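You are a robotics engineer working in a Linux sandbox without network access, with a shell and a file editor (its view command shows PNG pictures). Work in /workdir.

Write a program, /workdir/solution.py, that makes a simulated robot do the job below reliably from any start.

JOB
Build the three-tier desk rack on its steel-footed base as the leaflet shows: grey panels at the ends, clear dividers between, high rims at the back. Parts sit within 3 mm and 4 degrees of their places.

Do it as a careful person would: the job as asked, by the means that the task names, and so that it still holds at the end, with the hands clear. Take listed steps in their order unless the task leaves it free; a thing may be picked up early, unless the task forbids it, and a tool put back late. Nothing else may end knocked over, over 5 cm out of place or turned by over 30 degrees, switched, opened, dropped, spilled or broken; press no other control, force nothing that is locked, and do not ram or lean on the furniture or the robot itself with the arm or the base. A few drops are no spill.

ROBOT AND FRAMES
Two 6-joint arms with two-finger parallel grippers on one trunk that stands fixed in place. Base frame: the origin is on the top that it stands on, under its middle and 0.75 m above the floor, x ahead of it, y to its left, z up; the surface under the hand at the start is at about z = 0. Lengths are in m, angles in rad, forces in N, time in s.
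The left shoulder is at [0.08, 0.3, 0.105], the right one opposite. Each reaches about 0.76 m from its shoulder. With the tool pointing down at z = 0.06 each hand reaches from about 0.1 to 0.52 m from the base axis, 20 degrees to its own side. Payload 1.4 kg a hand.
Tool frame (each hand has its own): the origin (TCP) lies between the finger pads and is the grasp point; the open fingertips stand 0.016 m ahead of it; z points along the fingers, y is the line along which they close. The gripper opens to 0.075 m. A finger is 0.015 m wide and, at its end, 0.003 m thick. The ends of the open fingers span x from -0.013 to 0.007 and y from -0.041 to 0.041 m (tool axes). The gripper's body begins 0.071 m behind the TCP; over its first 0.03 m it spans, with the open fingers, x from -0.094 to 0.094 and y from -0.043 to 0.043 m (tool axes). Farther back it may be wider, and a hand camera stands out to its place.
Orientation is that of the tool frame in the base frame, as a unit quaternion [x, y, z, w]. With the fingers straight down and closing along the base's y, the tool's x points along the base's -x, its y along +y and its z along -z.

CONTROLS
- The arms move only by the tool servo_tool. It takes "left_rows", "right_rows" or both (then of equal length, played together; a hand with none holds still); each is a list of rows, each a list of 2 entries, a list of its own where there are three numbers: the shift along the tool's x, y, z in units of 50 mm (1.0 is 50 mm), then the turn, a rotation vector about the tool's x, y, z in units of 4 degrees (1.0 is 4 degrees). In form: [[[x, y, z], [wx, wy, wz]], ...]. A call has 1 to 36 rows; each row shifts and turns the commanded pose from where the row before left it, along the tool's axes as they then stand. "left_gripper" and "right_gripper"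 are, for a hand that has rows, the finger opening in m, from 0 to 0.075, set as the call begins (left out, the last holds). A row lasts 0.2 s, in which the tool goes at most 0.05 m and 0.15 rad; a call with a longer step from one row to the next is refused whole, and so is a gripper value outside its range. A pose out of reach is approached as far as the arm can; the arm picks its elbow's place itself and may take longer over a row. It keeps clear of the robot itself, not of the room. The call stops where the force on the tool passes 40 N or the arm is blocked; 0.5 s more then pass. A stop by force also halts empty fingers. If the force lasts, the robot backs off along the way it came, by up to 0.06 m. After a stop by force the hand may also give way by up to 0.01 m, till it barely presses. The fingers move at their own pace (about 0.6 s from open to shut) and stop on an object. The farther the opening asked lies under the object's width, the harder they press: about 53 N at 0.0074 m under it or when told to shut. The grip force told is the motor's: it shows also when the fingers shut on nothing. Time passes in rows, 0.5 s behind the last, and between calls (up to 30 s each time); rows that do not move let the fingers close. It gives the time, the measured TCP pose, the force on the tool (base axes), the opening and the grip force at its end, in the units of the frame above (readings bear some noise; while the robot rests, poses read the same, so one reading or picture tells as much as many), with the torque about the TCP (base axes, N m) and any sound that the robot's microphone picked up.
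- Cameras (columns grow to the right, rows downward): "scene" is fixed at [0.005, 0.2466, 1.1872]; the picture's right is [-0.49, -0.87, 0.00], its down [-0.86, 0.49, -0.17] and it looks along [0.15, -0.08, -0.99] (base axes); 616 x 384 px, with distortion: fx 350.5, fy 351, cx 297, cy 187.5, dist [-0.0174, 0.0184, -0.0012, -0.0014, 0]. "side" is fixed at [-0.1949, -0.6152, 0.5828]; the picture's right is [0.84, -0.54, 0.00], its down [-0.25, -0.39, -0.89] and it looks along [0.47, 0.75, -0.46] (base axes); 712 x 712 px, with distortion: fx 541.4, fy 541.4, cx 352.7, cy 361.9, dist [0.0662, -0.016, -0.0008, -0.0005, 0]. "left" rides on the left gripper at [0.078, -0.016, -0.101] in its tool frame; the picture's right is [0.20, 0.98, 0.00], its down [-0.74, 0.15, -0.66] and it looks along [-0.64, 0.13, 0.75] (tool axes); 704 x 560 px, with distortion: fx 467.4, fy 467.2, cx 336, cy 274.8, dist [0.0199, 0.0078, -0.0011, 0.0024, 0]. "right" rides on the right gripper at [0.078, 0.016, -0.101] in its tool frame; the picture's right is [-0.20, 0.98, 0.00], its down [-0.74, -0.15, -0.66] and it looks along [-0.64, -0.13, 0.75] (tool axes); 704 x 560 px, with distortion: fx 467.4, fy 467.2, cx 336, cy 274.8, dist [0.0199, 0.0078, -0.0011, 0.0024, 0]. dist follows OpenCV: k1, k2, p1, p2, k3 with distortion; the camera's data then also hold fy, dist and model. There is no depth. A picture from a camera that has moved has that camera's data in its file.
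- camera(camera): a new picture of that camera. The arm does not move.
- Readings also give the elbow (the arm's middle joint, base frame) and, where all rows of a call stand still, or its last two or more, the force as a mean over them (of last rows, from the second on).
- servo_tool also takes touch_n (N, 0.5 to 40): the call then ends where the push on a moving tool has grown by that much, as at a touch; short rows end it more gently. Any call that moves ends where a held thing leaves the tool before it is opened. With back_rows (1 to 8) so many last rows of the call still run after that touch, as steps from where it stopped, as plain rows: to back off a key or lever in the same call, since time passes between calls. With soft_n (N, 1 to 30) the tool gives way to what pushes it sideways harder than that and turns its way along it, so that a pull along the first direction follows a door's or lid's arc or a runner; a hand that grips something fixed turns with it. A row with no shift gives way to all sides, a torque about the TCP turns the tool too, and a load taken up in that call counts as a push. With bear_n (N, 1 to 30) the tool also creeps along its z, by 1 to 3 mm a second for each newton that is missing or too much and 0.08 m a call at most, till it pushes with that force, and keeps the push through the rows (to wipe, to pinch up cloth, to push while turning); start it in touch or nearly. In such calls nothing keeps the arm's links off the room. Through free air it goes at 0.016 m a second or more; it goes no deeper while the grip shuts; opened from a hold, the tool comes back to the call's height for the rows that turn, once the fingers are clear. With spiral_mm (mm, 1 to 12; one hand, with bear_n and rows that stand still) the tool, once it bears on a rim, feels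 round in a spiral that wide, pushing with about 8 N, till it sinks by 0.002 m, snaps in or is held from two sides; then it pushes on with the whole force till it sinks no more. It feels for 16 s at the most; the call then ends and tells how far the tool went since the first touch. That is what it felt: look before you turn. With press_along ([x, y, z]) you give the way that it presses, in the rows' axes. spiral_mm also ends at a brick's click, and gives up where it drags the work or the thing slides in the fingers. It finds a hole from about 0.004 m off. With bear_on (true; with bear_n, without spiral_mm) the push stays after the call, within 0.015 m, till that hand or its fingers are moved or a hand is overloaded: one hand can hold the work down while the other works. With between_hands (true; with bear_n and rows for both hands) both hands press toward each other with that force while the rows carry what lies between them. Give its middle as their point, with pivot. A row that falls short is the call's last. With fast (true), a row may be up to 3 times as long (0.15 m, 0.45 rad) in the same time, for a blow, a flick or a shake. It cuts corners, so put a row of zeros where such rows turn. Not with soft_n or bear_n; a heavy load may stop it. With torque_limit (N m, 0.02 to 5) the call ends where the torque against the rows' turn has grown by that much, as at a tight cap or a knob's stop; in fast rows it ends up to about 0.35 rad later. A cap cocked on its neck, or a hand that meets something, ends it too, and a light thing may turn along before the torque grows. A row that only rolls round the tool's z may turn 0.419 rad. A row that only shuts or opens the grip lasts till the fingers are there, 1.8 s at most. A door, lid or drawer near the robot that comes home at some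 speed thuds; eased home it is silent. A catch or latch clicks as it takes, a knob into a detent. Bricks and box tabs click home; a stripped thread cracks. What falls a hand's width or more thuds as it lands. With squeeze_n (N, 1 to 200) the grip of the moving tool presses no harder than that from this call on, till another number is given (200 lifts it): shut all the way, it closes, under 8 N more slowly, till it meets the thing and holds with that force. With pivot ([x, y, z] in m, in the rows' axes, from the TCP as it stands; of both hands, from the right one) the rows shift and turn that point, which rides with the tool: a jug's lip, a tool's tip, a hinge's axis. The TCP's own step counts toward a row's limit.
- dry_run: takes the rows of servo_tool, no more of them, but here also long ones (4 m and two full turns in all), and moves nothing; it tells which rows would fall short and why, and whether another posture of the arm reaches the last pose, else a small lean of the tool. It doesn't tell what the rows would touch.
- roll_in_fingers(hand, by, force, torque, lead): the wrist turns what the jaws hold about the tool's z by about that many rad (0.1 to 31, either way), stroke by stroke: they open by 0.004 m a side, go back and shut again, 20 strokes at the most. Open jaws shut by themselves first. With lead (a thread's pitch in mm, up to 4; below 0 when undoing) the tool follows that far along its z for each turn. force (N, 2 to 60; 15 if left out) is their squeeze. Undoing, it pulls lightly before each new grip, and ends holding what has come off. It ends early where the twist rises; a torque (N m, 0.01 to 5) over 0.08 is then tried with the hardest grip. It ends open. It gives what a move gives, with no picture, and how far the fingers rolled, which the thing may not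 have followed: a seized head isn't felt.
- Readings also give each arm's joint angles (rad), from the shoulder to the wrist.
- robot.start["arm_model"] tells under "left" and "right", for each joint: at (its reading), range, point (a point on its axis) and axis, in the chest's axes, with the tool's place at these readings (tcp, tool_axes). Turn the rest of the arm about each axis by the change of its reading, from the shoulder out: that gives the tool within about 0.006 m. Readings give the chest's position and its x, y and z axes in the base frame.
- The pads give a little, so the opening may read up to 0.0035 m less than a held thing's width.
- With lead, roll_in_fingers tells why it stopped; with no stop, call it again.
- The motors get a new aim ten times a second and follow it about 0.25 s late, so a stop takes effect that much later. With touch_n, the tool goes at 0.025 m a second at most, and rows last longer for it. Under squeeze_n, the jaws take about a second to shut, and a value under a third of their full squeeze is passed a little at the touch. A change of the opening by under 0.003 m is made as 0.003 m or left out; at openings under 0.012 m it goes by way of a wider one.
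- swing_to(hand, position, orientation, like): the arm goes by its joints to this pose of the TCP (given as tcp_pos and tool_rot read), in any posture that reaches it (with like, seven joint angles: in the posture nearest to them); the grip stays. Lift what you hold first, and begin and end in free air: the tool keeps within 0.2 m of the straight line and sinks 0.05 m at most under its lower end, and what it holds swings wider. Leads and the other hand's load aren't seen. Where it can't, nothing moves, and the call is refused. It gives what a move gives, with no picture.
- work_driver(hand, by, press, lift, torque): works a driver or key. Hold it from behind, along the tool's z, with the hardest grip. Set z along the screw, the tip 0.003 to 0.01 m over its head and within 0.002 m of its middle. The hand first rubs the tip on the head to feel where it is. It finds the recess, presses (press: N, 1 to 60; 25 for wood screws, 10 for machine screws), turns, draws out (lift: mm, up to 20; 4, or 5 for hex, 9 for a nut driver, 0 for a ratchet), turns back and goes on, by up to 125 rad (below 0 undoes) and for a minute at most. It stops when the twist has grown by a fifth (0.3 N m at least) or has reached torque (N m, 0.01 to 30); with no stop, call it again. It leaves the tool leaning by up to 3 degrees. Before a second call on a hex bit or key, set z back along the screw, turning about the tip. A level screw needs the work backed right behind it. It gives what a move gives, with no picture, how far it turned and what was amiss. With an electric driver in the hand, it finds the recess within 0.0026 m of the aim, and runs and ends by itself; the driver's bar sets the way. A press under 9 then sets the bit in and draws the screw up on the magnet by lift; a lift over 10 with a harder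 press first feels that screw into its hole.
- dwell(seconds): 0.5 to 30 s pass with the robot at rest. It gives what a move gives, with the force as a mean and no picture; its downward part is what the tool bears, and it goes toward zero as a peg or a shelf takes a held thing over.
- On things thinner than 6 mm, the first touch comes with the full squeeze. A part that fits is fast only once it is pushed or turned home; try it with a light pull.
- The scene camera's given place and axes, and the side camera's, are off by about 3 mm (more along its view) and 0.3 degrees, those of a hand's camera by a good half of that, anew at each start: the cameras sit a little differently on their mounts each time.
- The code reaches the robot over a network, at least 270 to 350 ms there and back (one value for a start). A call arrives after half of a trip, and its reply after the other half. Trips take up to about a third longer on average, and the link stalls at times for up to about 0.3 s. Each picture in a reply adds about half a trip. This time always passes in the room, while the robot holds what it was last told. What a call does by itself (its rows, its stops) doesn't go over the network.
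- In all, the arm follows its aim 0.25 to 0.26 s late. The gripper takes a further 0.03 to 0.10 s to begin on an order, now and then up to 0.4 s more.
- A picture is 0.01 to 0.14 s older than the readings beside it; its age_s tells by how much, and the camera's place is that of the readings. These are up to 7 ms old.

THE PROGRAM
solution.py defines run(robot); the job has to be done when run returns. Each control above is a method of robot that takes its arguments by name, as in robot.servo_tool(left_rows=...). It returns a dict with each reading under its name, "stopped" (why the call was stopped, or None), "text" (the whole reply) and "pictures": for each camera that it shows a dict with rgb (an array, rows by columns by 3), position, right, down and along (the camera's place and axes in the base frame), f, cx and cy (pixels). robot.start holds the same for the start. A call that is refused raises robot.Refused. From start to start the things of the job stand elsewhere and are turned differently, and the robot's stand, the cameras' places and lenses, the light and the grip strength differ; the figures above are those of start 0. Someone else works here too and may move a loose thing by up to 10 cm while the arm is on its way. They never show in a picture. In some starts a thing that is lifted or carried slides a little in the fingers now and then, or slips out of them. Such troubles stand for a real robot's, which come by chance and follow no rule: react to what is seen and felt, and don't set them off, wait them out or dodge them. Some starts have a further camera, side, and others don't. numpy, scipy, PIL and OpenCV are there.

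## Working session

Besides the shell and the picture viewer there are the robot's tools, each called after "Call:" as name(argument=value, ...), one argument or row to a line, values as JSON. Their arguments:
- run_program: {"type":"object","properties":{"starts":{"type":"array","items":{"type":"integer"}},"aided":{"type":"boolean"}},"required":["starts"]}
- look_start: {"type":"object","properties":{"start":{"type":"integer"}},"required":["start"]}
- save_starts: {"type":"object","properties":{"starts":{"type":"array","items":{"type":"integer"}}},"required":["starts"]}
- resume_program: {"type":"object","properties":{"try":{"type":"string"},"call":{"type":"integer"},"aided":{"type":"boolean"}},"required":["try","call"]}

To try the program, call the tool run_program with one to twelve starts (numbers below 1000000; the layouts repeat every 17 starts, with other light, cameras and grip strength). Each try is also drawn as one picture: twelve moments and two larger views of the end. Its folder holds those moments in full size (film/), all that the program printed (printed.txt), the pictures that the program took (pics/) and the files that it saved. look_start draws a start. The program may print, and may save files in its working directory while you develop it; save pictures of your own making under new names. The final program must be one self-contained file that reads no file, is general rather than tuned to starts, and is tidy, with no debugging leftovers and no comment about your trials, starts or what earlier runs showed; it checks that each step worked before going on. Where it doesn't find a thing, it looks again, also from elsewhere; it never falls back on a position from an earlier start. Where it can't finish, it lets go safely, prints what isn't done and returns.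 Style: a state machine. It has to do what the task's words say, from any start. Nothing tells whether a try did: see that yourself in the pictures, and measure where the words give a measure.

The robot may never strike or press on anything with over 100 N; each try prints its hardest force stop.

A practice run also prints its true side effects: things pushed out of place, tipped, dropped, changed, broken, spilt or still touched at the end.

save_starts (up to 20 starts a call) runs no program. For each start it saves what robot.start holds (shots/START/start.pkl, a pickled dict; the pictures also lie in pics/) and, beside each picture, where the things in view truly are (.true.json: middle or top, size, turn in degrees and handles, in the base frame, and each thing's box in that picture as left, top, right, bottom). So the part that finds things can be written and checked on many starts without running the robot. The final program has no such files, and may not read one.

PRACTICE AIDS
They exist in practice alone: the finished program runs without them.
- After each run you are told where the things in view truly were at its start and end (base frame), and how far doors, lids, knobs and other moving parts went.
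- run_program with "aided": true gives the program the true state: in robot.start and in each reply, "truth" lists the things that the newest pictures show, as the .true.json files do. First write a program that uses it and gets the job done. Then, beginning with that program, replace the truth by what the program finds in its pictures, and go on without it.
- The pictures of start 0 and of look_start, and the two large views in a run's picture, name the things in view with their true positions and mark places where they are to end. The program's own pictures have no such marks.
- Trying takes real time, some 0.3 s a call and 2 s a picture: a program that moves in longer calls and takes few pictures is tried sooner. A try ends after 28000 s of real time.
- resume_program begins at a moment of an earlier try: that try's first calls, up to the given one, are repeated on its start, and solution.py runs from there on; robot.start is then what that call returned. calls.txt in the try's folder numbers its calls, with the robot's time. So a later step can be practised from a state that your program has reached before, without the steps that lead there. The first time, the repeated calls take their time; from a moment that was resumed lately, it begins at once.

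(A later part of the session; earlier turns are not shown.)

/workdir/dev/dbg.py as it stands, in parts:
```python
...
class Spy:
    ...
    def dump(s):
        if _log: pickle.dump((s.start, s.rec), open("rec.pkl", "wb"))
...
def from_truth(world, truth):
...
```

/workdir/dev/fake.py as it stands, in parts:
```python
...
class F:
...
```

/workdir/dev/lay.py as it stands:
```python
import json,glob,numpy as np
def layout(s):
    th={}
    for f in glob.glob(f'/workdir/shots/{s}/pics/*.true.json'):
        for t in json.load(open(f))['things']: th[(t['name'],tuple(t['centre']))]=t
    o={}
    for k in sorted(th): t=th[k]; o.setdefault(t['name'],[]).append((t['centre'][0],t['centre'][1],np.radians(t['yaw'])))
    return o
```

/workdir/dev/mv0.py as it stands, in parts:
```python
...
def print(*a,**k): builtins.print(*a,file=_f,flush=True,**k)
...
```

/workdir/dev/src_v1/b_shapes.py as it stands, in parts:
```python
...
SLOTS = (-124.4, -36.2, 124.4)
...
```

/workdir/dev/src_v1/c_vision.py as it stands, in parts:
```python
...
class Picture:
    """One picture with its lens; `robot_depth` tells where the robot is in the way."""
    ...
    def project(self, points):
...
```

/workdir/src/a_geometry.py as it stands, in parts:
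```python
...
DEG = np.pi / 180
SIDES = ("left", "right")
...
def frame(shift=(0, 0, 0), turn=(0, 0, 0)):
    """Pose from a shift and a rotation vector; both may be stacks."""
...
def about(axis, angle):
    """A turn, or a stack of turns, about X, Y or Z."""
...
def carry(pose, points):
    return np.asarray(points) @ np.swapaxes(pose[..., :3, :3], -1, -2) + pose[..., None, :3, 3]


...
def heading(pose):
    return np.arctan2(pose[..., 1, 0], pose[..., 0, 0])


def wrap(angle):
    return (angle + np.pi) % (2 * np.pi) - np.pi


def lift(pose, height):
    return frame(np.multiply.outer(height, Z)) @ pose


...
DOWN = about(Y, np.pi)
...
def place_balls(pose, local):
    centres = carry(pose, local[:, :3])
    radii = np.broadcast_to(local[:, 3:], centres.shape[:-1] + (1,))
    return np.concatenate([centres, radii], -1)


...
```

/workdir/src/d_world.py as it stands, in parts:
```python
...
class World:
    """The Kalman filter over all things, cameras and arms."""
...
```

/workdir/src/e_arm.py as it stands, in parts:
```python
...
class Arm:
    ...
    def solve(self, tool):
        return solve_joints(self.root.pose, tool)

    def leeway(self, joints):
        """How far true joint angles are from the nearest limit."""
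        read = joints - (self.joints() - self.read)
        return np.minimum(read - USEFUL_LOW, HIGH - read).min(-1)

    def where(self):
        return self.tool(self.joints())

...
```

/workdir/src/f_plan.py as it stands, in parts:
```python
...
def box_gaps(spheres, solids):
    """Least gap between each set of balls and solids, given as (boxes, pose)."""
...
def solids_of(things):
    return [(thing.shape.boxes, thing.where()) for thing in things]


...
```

View /workdir/view/m.png

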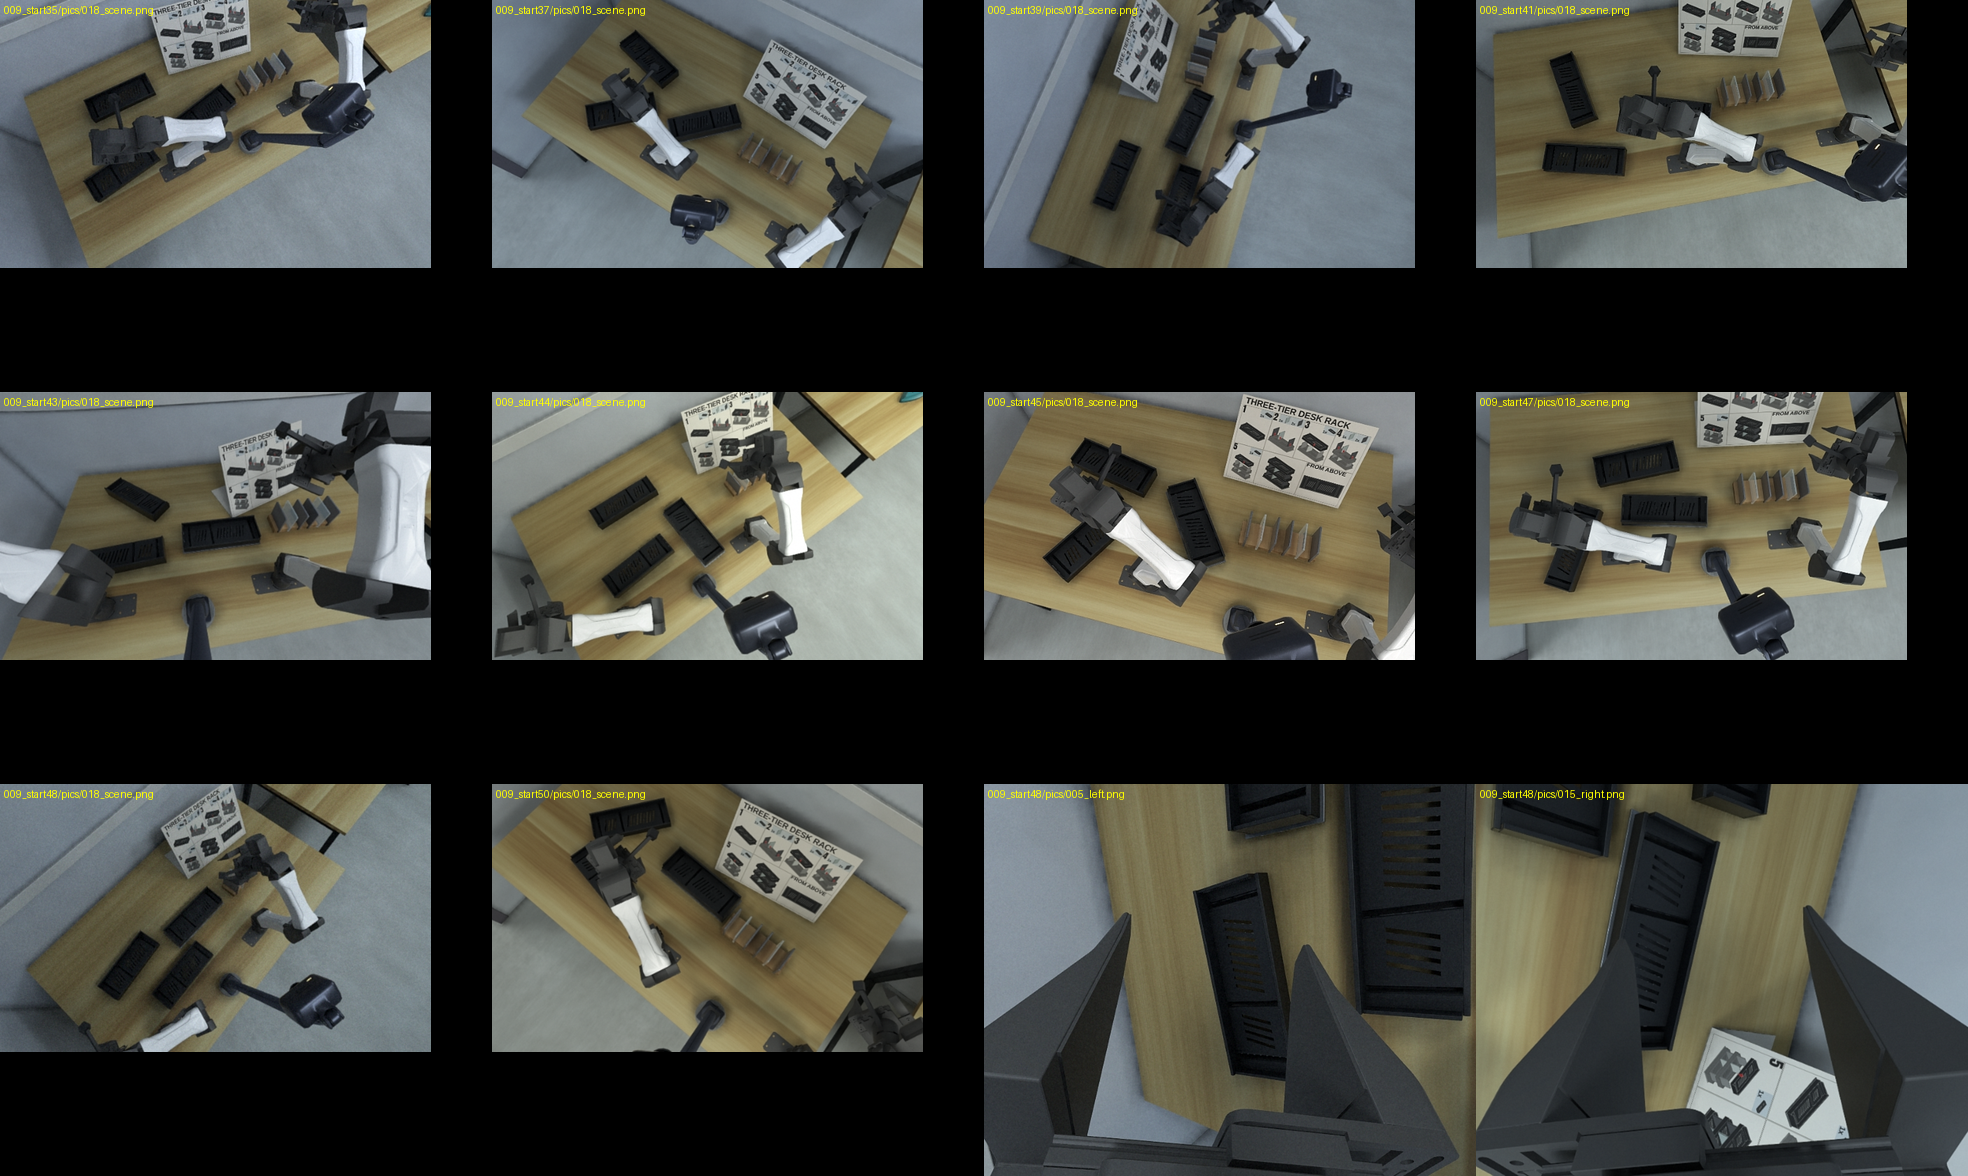

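```bash
cd /workdir/dev && cat > t21.py <<'E'
from fake import *
from lay import layout
import time
w=World(Spy(F(0)));A=w.arms
def pinches(point,turn,pitches): return np.array([frame(point,Z*(turn+flip))@about(Y,-p*DEG)@DOWN for p in pitches for flip in (0,np.pi)])
PP=np.arange(-30,61,10);PG=pinches([0,0,.025],np.pi/2,PP);SP=np.array([-25,-10,0,10,20,30,40]);SG=pinches([0,.049,.046],0,SP)
def ease(arm,parts,grips,h):
    T=parts[:,None]@grips
    return np.minimum(arm.leeway(arm.solve(T)),arm.leeway(arm.solve(lift(T,h))))
xs=np.arange(.16,.5,.03);ys=np.arange(-.3,.66,.04);yaws=np.arange(-180,180,15)
G=np.array(list(itertools.product(xs,ys,yaws)));B=frame(np.c_[G[:,:2],0*G[:,0]+.008],np.outer(G[:,2]*DEG,Z))
t=time.time();R={}
for s,a in A.items():
    for tier in (0,1):
        for k in range(3): R[s,tier,k]=ease(a,B@frame([SLOTS[k]/1000,0,.061+.1*tier]),PG,.05).reshape(len(B),-1,2).max(2)
    if s=='left':
        for tier in (1,2): R[s,'shelf',tier]=ease(a,B@frame([0,0,.1*tier]),SG,.032)
print(time.time()-t,len(B))
top=R['left','shelf',2].max(1).reshape(len(xs),len(ys),-1)
pickle.dump((G,B,R),open('reach.pkl','wb'))
for n in range(17):
    spy=Spy(F(n));w=World(spy);base,shelves,holder,panels=from_truth(w,spy.truth)
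    pick={s:ease(a,np.array([p.where() for p in panels]),PG,.05).reshape(6,-1,2).max(2) for s,a in A.items()}
    M=np.zeros((len(B),6,6))
    for j,(tier,k) in enumerate(itertools.product((0,1),range(3))):
        M[:,:,j]=np.max([np.minimum(pick[s][None],R[s,tier,k][:,None]).max(2) for s in SIDES],0)
    g=np.max([M[:,[0,2,3,5],list(p)].min(1) for p in itertools.permutations([0,2,3,5])],0);c=np.max([M[:,[1,4],list(p)].min(1) for p in ([1,4],[4,1])],0)
    pan=np.minimum(g,c);sh=np.minimum(R['left','shelf',1].max(1),R['left','shelf',2].max(1))
    ring=np.array([(x,y,.02,0) for x in np.linspace(-.155,.155,9) for y in(-.057,0,.057)])
    sp=place_balls(B,ring);others=solids_of([t for t in w.things if t is not base])+[(np.array([[(-.037,-.102,0),(.037,.102,.1)]]),frame([.06,y,0])) for y in(-.3,.3)]+[(np.array([[(-.05,-.05,0),(.05,.05,.1)]]),frame())]
    gap=box_gaps(sp,others);m=np.minimum(pan,sh)
    b=base.pose;dist=norm(B[:,:2,3]-b[:2,3],axis=1);turn=abs(wrap(G[:,2]*DEG-heading(b)));near=np.argmin(dist+turn*.1)
    print(n,'base',b[:2,3],round(heading(b)/DEG),'here pan %.2f shelf %.2f'%(pan[near],sh[near]),'pick',[pick[s].max(1).clip(-1).round(1).tolist() for s in SIDES])
    for name,ok in (('small',(dist<.05)&(turn<.52)),('any',turn<1.8)):
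        mm=np.where(ok&(gap>.02),m,-9);i=mm.argmax();print('    ',name,G[i],'m %.2f gap %.3f'%(mm[i],gap[i]),'n>.12:',(mm>.12).sum())
E
python t21.py
```

```text
3.1575558185577393 6912
0 base [0.241 0.207] 101 here pan 0.10 shelf -0.17 pick [[0.6, 0.5, 0.5, 0.4, 0.1, -1.0], [0.6, 0.7, 0.6, 0.5, 0.4, 0.4]]
     small [  0.28   0.22 120.  ] m 0.07 gap 0.029 n>.12: 0
     any [ 0.34  0.18 15.  ] m 0.17 gap 0.068 n>.12: 4
1 base [0.213 0.114] -79 here pan -0.13 shelf 0.17 pick [[0.5, 0.3, -1.0, -1.0, -1.0, -1.0], [0.6, 0.5, 0.4, 0.4, 0.4, 0.4]]
     small [  0.25   0.1  -60.  ] m 0.20 gap 0.026 n>.12: 1
     any [  0.25   0.06 -45.  ] m 0.25 gap 0.036 n>.12: 14
2 base [0.233 0.358] -84 here pan 0.16 shelf -0.45 pick [[0.6, 0.7, 0.8, 0.8, 0.7, 0.6], [0.5, 0.6, 0.7, 0.8, 0.8, 0.7]]
     small [   0.25    0.38 -105.  ] m -0.21 gap 0.020 n>.12: 0
     any [  0.19  -0.14 -45.  ] m 0.18 gap 0.021 n>.12: 1
3 base [0.295 0.242] 136 here pan 0.04 shelf 0.11 pick [[0.8, 0.8, 0.7, 0.6, 0.5, 0.2], [0.7, 0.8, 0.8, 0.7, 0.6, 0.6]]
     small [  0.28   0.22 150.  ] m 0.25 gap 0.020 n>.12: 3
     any [  0.31   0.18 150.  ] m 0.31 gap 0.029 n>.12: 15
4 base [0.243 0.134] -70 here pan -9.50 shelf 0.05 pick [[0.5, 0.3, -1.0, -1.0, -1.0, -1.0], [0.6, 0.5, 0.4, 0.4, 0.4, 0.4]]
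     small [  0.25   0.1  -45.  ] m 0.23 gap 0.029 n>.12: 2
     any [  0.25   0.06 -45.  ] m 0.25 gap 0.027 n>.12: 6
5 base [0.25  0.034] 82 here pan -9.50 shelf 0.07 pick [[0.5, -1.0, -1.0, -1.0, -1.0, -1.0], [0.6, 0.5, 0.5, 0.5, 0.5, 0.5]]
     small [  0.28   0.06 105.  ] m 0.13 gap 0.025 n>.12: 1
     any [  0.25   0.06 135.  ] m 0.32 gap 0.025 n>.12: 16
6 base [0.268 0.206] -92 here pan -0.02 shelf -0.37 pick [[0.6, 0.5, 0.5, 0.4, 0.1, -1.0], [0.6, 0.7, 0.6, 0.5, 0.4, 0.4]]
     small [  0.28   0.22 -75.  ] m -0.20 gap 0.024 n>.12: 0
     any [   0.34    0.26 -150.  ] m 0.05 gap 0.022 n>.12: 0
7 base [0.262 0.348] 73 here pan 0.13 shelf -0.35 pick [[0.6, 0.7, 0.8, 0.8, 0.7, 0.6], [0.5, 0.6, 0.7, 0.8, 0.8, 0.7]]
     small [ 0.28  0.38 60.  ] m 0.07 gap 0.056 n>.12: 0
     any [ 0.37  0.42 60.  ] m 0.20 gap 0.079 n>.12: 16
8 base [0.225 0.201] 82 here pan -9.50 shelf -0.48 pick [[0.5, 0.5, 0.4, -0.1, -1.0, -1.0], [0.7, 0.6, 0.5, 0.4, 0.4, 0.4]]
     small [  0.25   0.18 105.  ] m 0.02 gap 0.049 n>.12: 0
     any [  0.28   0.14 -15.  ] m 0.20 gap 0.026 n>.12: 9
9 base [ 0.269 -0.122] -91 here pan 0.28 shelf -9.50 pick [[-1.0, -1.0, -1.0, -1.0, -1.0, -1.0], [0.5, 0.6, 0.6, 0.7, 0.8, 0.8]]
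     small [  0.25  -0.1  -90.  ] m -0.44 gap 0.043 n>.12: 0
     any [  0.22  -0.06 -45.  ] m 0.33 gap 0.020 n>.12: 8
10 base [ 0.219 -0.094] -177 here pan 0.21 shelf -9.64 pick [[-1.0, -1.0, -1.0, -1.0, -1.0, -1.0], [0.5, 0.6, 0.6, 0.7, 0.8, 0.8]]
     small [   0.16   -0.3  -180.  ] m -9.00 gap 0.000 n>.12: 0
     any [  0.19  -0.18 -75.  ] m -0.97 gap 0.029 n>.12: 0
11 base [0.283 0.21 ] -147 here pan 0.28 shelf -0.14 pick [[0.8, 0.8, 0.7, 0.6, 0.5, 0.2], [0.7, 0.8, 0.8, 0.7, 0.6, 0.6]]
     small [   0.31    0.18 -165.  ] m 0.02 gap 0.026 n>.12: 0
     any [  0.31   0.18 150.  ] m 0.31 gap 0.026 n>.12: 8
12 base [0.24  0.037] 57 here pan -9.50 shelf -0.18 pick [[0.5, -1.0, -1.0, -1.0, -1.0, -1.0], [0.6, 0.5, 0.5, 0.5, 0.5, 0.5]]
     small [ 0.22  0.02 45.  ] m -0.36 gap 0.020 n>.12: 0
     any [  0.28   0.02 -45.  ] m 0.36 gap 0.024 n>.12: 92
13 base [0.202 0.16 ] 83 here pan -9.50 shelf -0.18 pick [[0.5, 0.3, -1.0, -1.0, -1.0, -1.0], [0.6, 0.5, 0.4, 0.4, 0.4, 0.4]]
     small [   0.16   -0.3  -180.  ] m -9.00 gap 0.000 n>.12: 0
     any [  0.25   0.06 135.  ] m 0.25 gap 0.036 n>.12: 7
14 base [ 0.331 -0.135] -92 here pan 0.48 shelf -9.50 pick [[-1.0, -1.0, -1.0, -1.0, -1.0, -1.0], [0.5, 0.6, 0.6, 0.7, 0.8, 0.8]]
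     small [   0.16   -0.3  -180.  ] m -9.00 gap 0.000 n>.12: 0
     any [  0.43  -0.06 -30.  ] m -0.90 gap 0.022 n>.12: 0
15 base [0.288 0.197] -104 here pan 0.04 shelf -0.42 pick [[0.8, 0.7, 0.6, 0.5, 0.2, -1.0], [0.8, 0.8, 0.7, 0.6, 0.6, 0.5]]
     small [  0.25   0.18 -75.  ] m -0.07 gap 0.022 n>.12: 0
     any [   0.16    0.02 -105.  ] m 0.06 gap 0.035 n>.12: 0
16 base [0.346 0.317] -93 here pan 0.48 shelf -0.68 pick [[0.6, 0.7, 0.8, 0.8, 0.7, 0.6], [0.5, 0.6, 0.7, 0.8, 0.8, 0.7]]
     small [   0.31    0.34 -120.  ] m -0.13 gap 0.024 n>.12: 0
     any [  0.4    0.46 165.  ] m 0.19 gap 0.032 n>.12: 3
```

```bash
cd /workdir/dev && cat > t22.py <<'E'
from fake import *
import time
w=World(Spy(F(0)));A=w.arms;rng=np.random.default_rng(0)
def pinch(point,turn,p): return frame(point,Z*turn)@about(Y,-p*DEG)@DOWN
PP=np.arange(-30,61,10);PG=np.array([pinch([0,0,.025],np.pi/2+f,p) for p in PP for f in (0,np.pi)])
def SGs(l): return np.array([pinch([-gx*np.cos(f),.049,.046],f,p) for gx,p in l for f in (0,np.pi)])
mid=[(0,p) for p in(-25,-10,0,10,20,30,42)];SG=SGs(mid+[(.045,50),(.045,58)])
def ease(arm,parts,grips,h):
    T=parts[:,None]@grips
    return np.minimum(arm.leeway(arm.solve(T)),arm.leeway(arm.solve(lift(T,h))))
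ring=np.array([(x,y,.02,0) for x in np.linspace(-.155,.155,9) for y in(-.057,0,.057)])
for n in range(17):
    spy=Spy(F(n));w=World(spy);base,shelves,holder,panels=from_truth(w,spy.truth);b=base.pose
    others=solids_of([t for t in w.things if t is not base])+[(np.array([[(-.037,-.102,0),(.037,.102,.1)]]),frame([.06,y,0])) for y in(-.3,.3)]+[(np.array([[(-.05,-.05,0),(.05,.05,.1)]]),frame())]
    N=40000;G=np.c_[rng.uniform(.13,.52,N),rng.uniform(-.3,.6,N),rng.uniform(-180,180,N)];G[0]=[*b[:2,3],heading(b)/DEG]
    B=frame(np.c_[G[:,:2],0*G[:,0]+.008],np.outer(G[:,2]*DEG,Z));ok=box_gaps(place_balls(B,ring),others)>.015;ok[0]=True;G=G[ok][:5000];B=B[ok][:5000]
    R={}
    for s,a in A.items():
        for tier in (0,1):
            for k in range(3): R[s,tier,k]=ease(a,B@frame([SLOTS[k]/1000,0,.061+.1*tier]),PG,.035).reshape(len(B),-1,2).max(2)
        for tier in (1,2): R[s,'shelf',tier]=ease(a,B@frame([0,0,.1*tier]),SG,.025)
    pick={s:ease(a,np.array([p.where() for p in panels]),PG,.05).reshape(6,-1,2).max(2) for s,a in A.items()}
    M=np.zeros((len(B),6,6))
    for j,(tier,k) in enumerate(itertools.product((0,1),range(3))):
        M[:,:,j]=np.max([np.minimum(pick[s][None],R[s,tier,k][:,None]).max(2) for s in SIDES],0)
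    g=np.max([M[:,[0,2,3,5],list(p)].min(1) for p in itertools.permutations([0,2,3,5])],0);c=np.max([M[:,[1,4],list(p)].min(1) for p in ([1,4],[4,1])],0)
    pan=np.minimum(g,c);panS=M.max(1).min(1)
    sp={s:ease(a,np.array([t.pose for t in shelves]),SG,.03) for s,a in A.items()}
    def direct(m): 
        D=np.array([[np.max([np.minimum(sp[s][i],R[s,'shelf',t])[:,:m].max(1) for s in SIDES],0) for t in (1,2)] for i in (0,1)])
        return np.maximum(np.minimum(D[0,0],D[1,1]),np.minimum(D[0,1],D[1,0]))
    def staged(m,sides=SIDES): return np.min([np.max([R[s,'shelf',t][:,:m].max(1) for s in sides],0) for t in (1,2)],0)
    line='%2d'%n
    for name,p,sh in (('mid direct',pan,direct(14)),('off direct',pan,direct(18)),('mid stagedL',pan,staged(14,['left'])),('mid staged',pan,staged(14)),('off staged',pan,staged(18)),('mid allstaged',panS,staged(14))):
        m=np.minimum(p,sh);i=m.argmax();line+=' | %5.2f (%.2f %5.2f %4.0f)'%(max(m[i],-1),*G[i])
    print(line)
E
echo "mid direct | off direct | mid stagedL | mid staged | off staged | mid all staged"; python t22.py
```

```text
mid direct | off direct | mid stagedL | mid staged | off staged | mid all staged
 0 |  0.01 (0.40  0.18   38) |  0.01 (0.40  0.18   38) |  0.28 (0.28  0.17  -10) |  0.28 (0.28  0.17  -10) |  0.40 (0.22  0.09 -157) |  0.37 (0.34  0.21  -25)
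 1 |  0.25 (0.25  0.05  135) |  0.25 (0.25  0.05  135) |  0.34 (0.26  0.03  136) |  0.34 (0.26  0.03  136) |  0.36 (0.26 -0.00  -16) |  0.44 (0.29  0.05  123)
 2 |  0.24 (0.34  0.22  155) |  0.59 (0.44 -0.05   97) |  0.29 (0.19 -0.14  -44) |  0.45 (0.39 -0.15   33) |  0.61 (0.43  0.08   84) |  0.45 (0.39 -0.15   33)
 3 |  0.41 (0.32  0.16  143) |  0.46 (0.31  0.14  159) |  0.41 (0.32  0.16  143) |  0.41 (0.32  0.16  143) |  0.55 (0.42  0.07   86) |  0.41 (0.32  0.16  143)
 4 |  0.35 (0.21  0.04  -35) |  0.35 (0.21  0.04  -35) |  0.35 (0.21  0.04  -35) |  0.35 (0.21  0.04  -35) |  0.35 (0.25 -0.00  158) |  0.43 (0.27  0.06  123)
 5 |  0.19 (0.24  0.03   91) |  0.36 (0.21  0.06  -59) |  0.36 (0.20  0.04  -53) |  0.36 (0.20  0.04  -53) |  0.36 (0.20  0.04  -53) |  0.45 (0.28  0.01 -132)
 6 | -1.00 (0.27  0.21  -92) | -1.00 (0.27  0.21  -92) |  0.12 (0.29  0.26   28) |  0.27 (0.21  0.13 -140) |  0.40 (0.22  0.10 -158) |  0.32 (0.23  0.12 -140)
 7 |  0.26 (0.33  0.47  174) |  0.41 (0.40  0.48  163) |  0.30 (0.18 -0.15  -47) |  0.36 (0.31 -0.22   28) |  0.43 (0.45  0.33   49) |  0.36 (0.31 -0.22   28)
 8 |  0.02 (0.35  0.10   22) |  0.03 (0.32  0.10 -169) |  0.38 (0.25  0.09  -40) |  0.38 (0.25  0.09  -40) |  0.38 (0.25  0.09  -40) |  0.44 (0.38  0.18  146)
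 9 |  0.27 (0.35 -0.03  -12) |  0.50 (0.34 -0.04   -6) |  0.44 (0.23 -0.07  -52) |  0.44 (0.23 -0.07  -52) |  0.50 (0.31 -0.00   -9) |  0.44 (0.23 -0.07  -52)
10 |  0.23 (0.38  0.01   97) |  0.48 (0.39 -0.07   92) |  0.35 (0.21 -0.13  -53) |  0.35 (0.21 -0.13  -53) |  0.50 (0.39 -0.11  -66) |  0.35 (0.21 -0.13  -53)
11 |  0.39 (0.32  0.16  138) |  0.39 (0.31  0.16  166) |  0.41 (0.33  0.17  -18) |  0.41 (0.33  0.17  -18) |  0.56 (0.41  0.09   90) |  0.41 (0.33  0.17  -18)
12 |  0.36 (0.35  0.01  113) |  0.36 (0.35  0.01  113) |  0.36 (0.29 -0.01  -24) |  0.36 (0.29 -0.01  -24) |  0.36 (0.29 -0.01  -24) |  0.45 (0.29  0.01  -47)
13 |  0.31 (0.23  0.07  -38) |  0.31 (0.23  0.07  -38) |  0.34 (0.26  0.02  138) |  0.34 (0.26  0.02  138) |  0.36 (0.24  0.01  -18) |  0.44 (0.27  0.03  -48)
14 |  0.07 (0.32 -0.10  -99) |  0.46 (0.40 -0.10  -33) |  0.03 (0.19 -0.17  -33) |  0.28 (0.37 -0.11   70) |  0.50 (0.37 -0.12   89) |  0.28 (0.37 -0.11   70)
15 |  0.06 (0.36  0.29   33) |  0.06 (0.36  0.29   33) |  0.21 (0.24  0.13  162) |  0.36 (0.23  0.08 -145) |  0.48 (0.23  0.10   31) |  0.41 (0.15  0.00 -119)
16 | -1.00 (0.35  0.32  -93) | -1.00 (0.35  0.32  -93) |  0.29 (0.20 -0.15  -54) |  0.42 (0.34 -0.18 -157) |  0.50 (0.23 -0.18  -31) |  0.42 (0.34 -0.18 -157)
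```

```bash
cd /workdir/dev && cat > t23.py <<'E'
from fake import *
ims=[]
for n,z in ((0,0),(0,-.75),(7,0),(7,-.75),(9,0),(14,-.75),(2,-.75),(10,-.75)):
    p=Picture('scene',F(n).start['pictures']['scene']);xs=np.arange(1.3,-.5,-.005);ys=np.arange(1.6,-1.2,-.005)
    P=np.stack([*np.meshgrid(xs,ys,indexing='ij'),np.full((len(xs),len(ys)),z)],-1).reshape(-1,3)
    u=p.project(carry(inv(p.given_pose),P)).reshape(len(xs),len(ys),2).astype(np.float32);im=cv2.remap(p.rgb[:,:,::-1].copy(),u,None,1)
    for x in np.arange(-.4,1.3,.2): cv2.line(im,(0,int((1.3-x)/.005)),(12,int((1.3-x)/.005)),(0,255,255));cv2.putText(im,'%.1f'%x,(14,int((1.3-x)/.005)+4),0,.35,(0,255,255))
    for y in np.arange(-1,1.6,.2): cv2.line(im,(int((1.6-y)/.005),0),(int((1.6-y)/.005),8),(0,255,255));cv2.putText(im,'%.1f'%y,(int((1.6-y)/.005)-10,20),0,.35,(0,255,255))
    cv2.putText(im,'%d z%.2f'%(n,z),(60,340),0,.6,(0,0,255));ims.append(im)
ims.append(ims[0]*0)
cv2.imwrite('../view/m.png',np.vstack([np.hstack(ims[i:i+3]) for i in (0,3,6)]))
E
python t23.py
```

```text
(no output)
```

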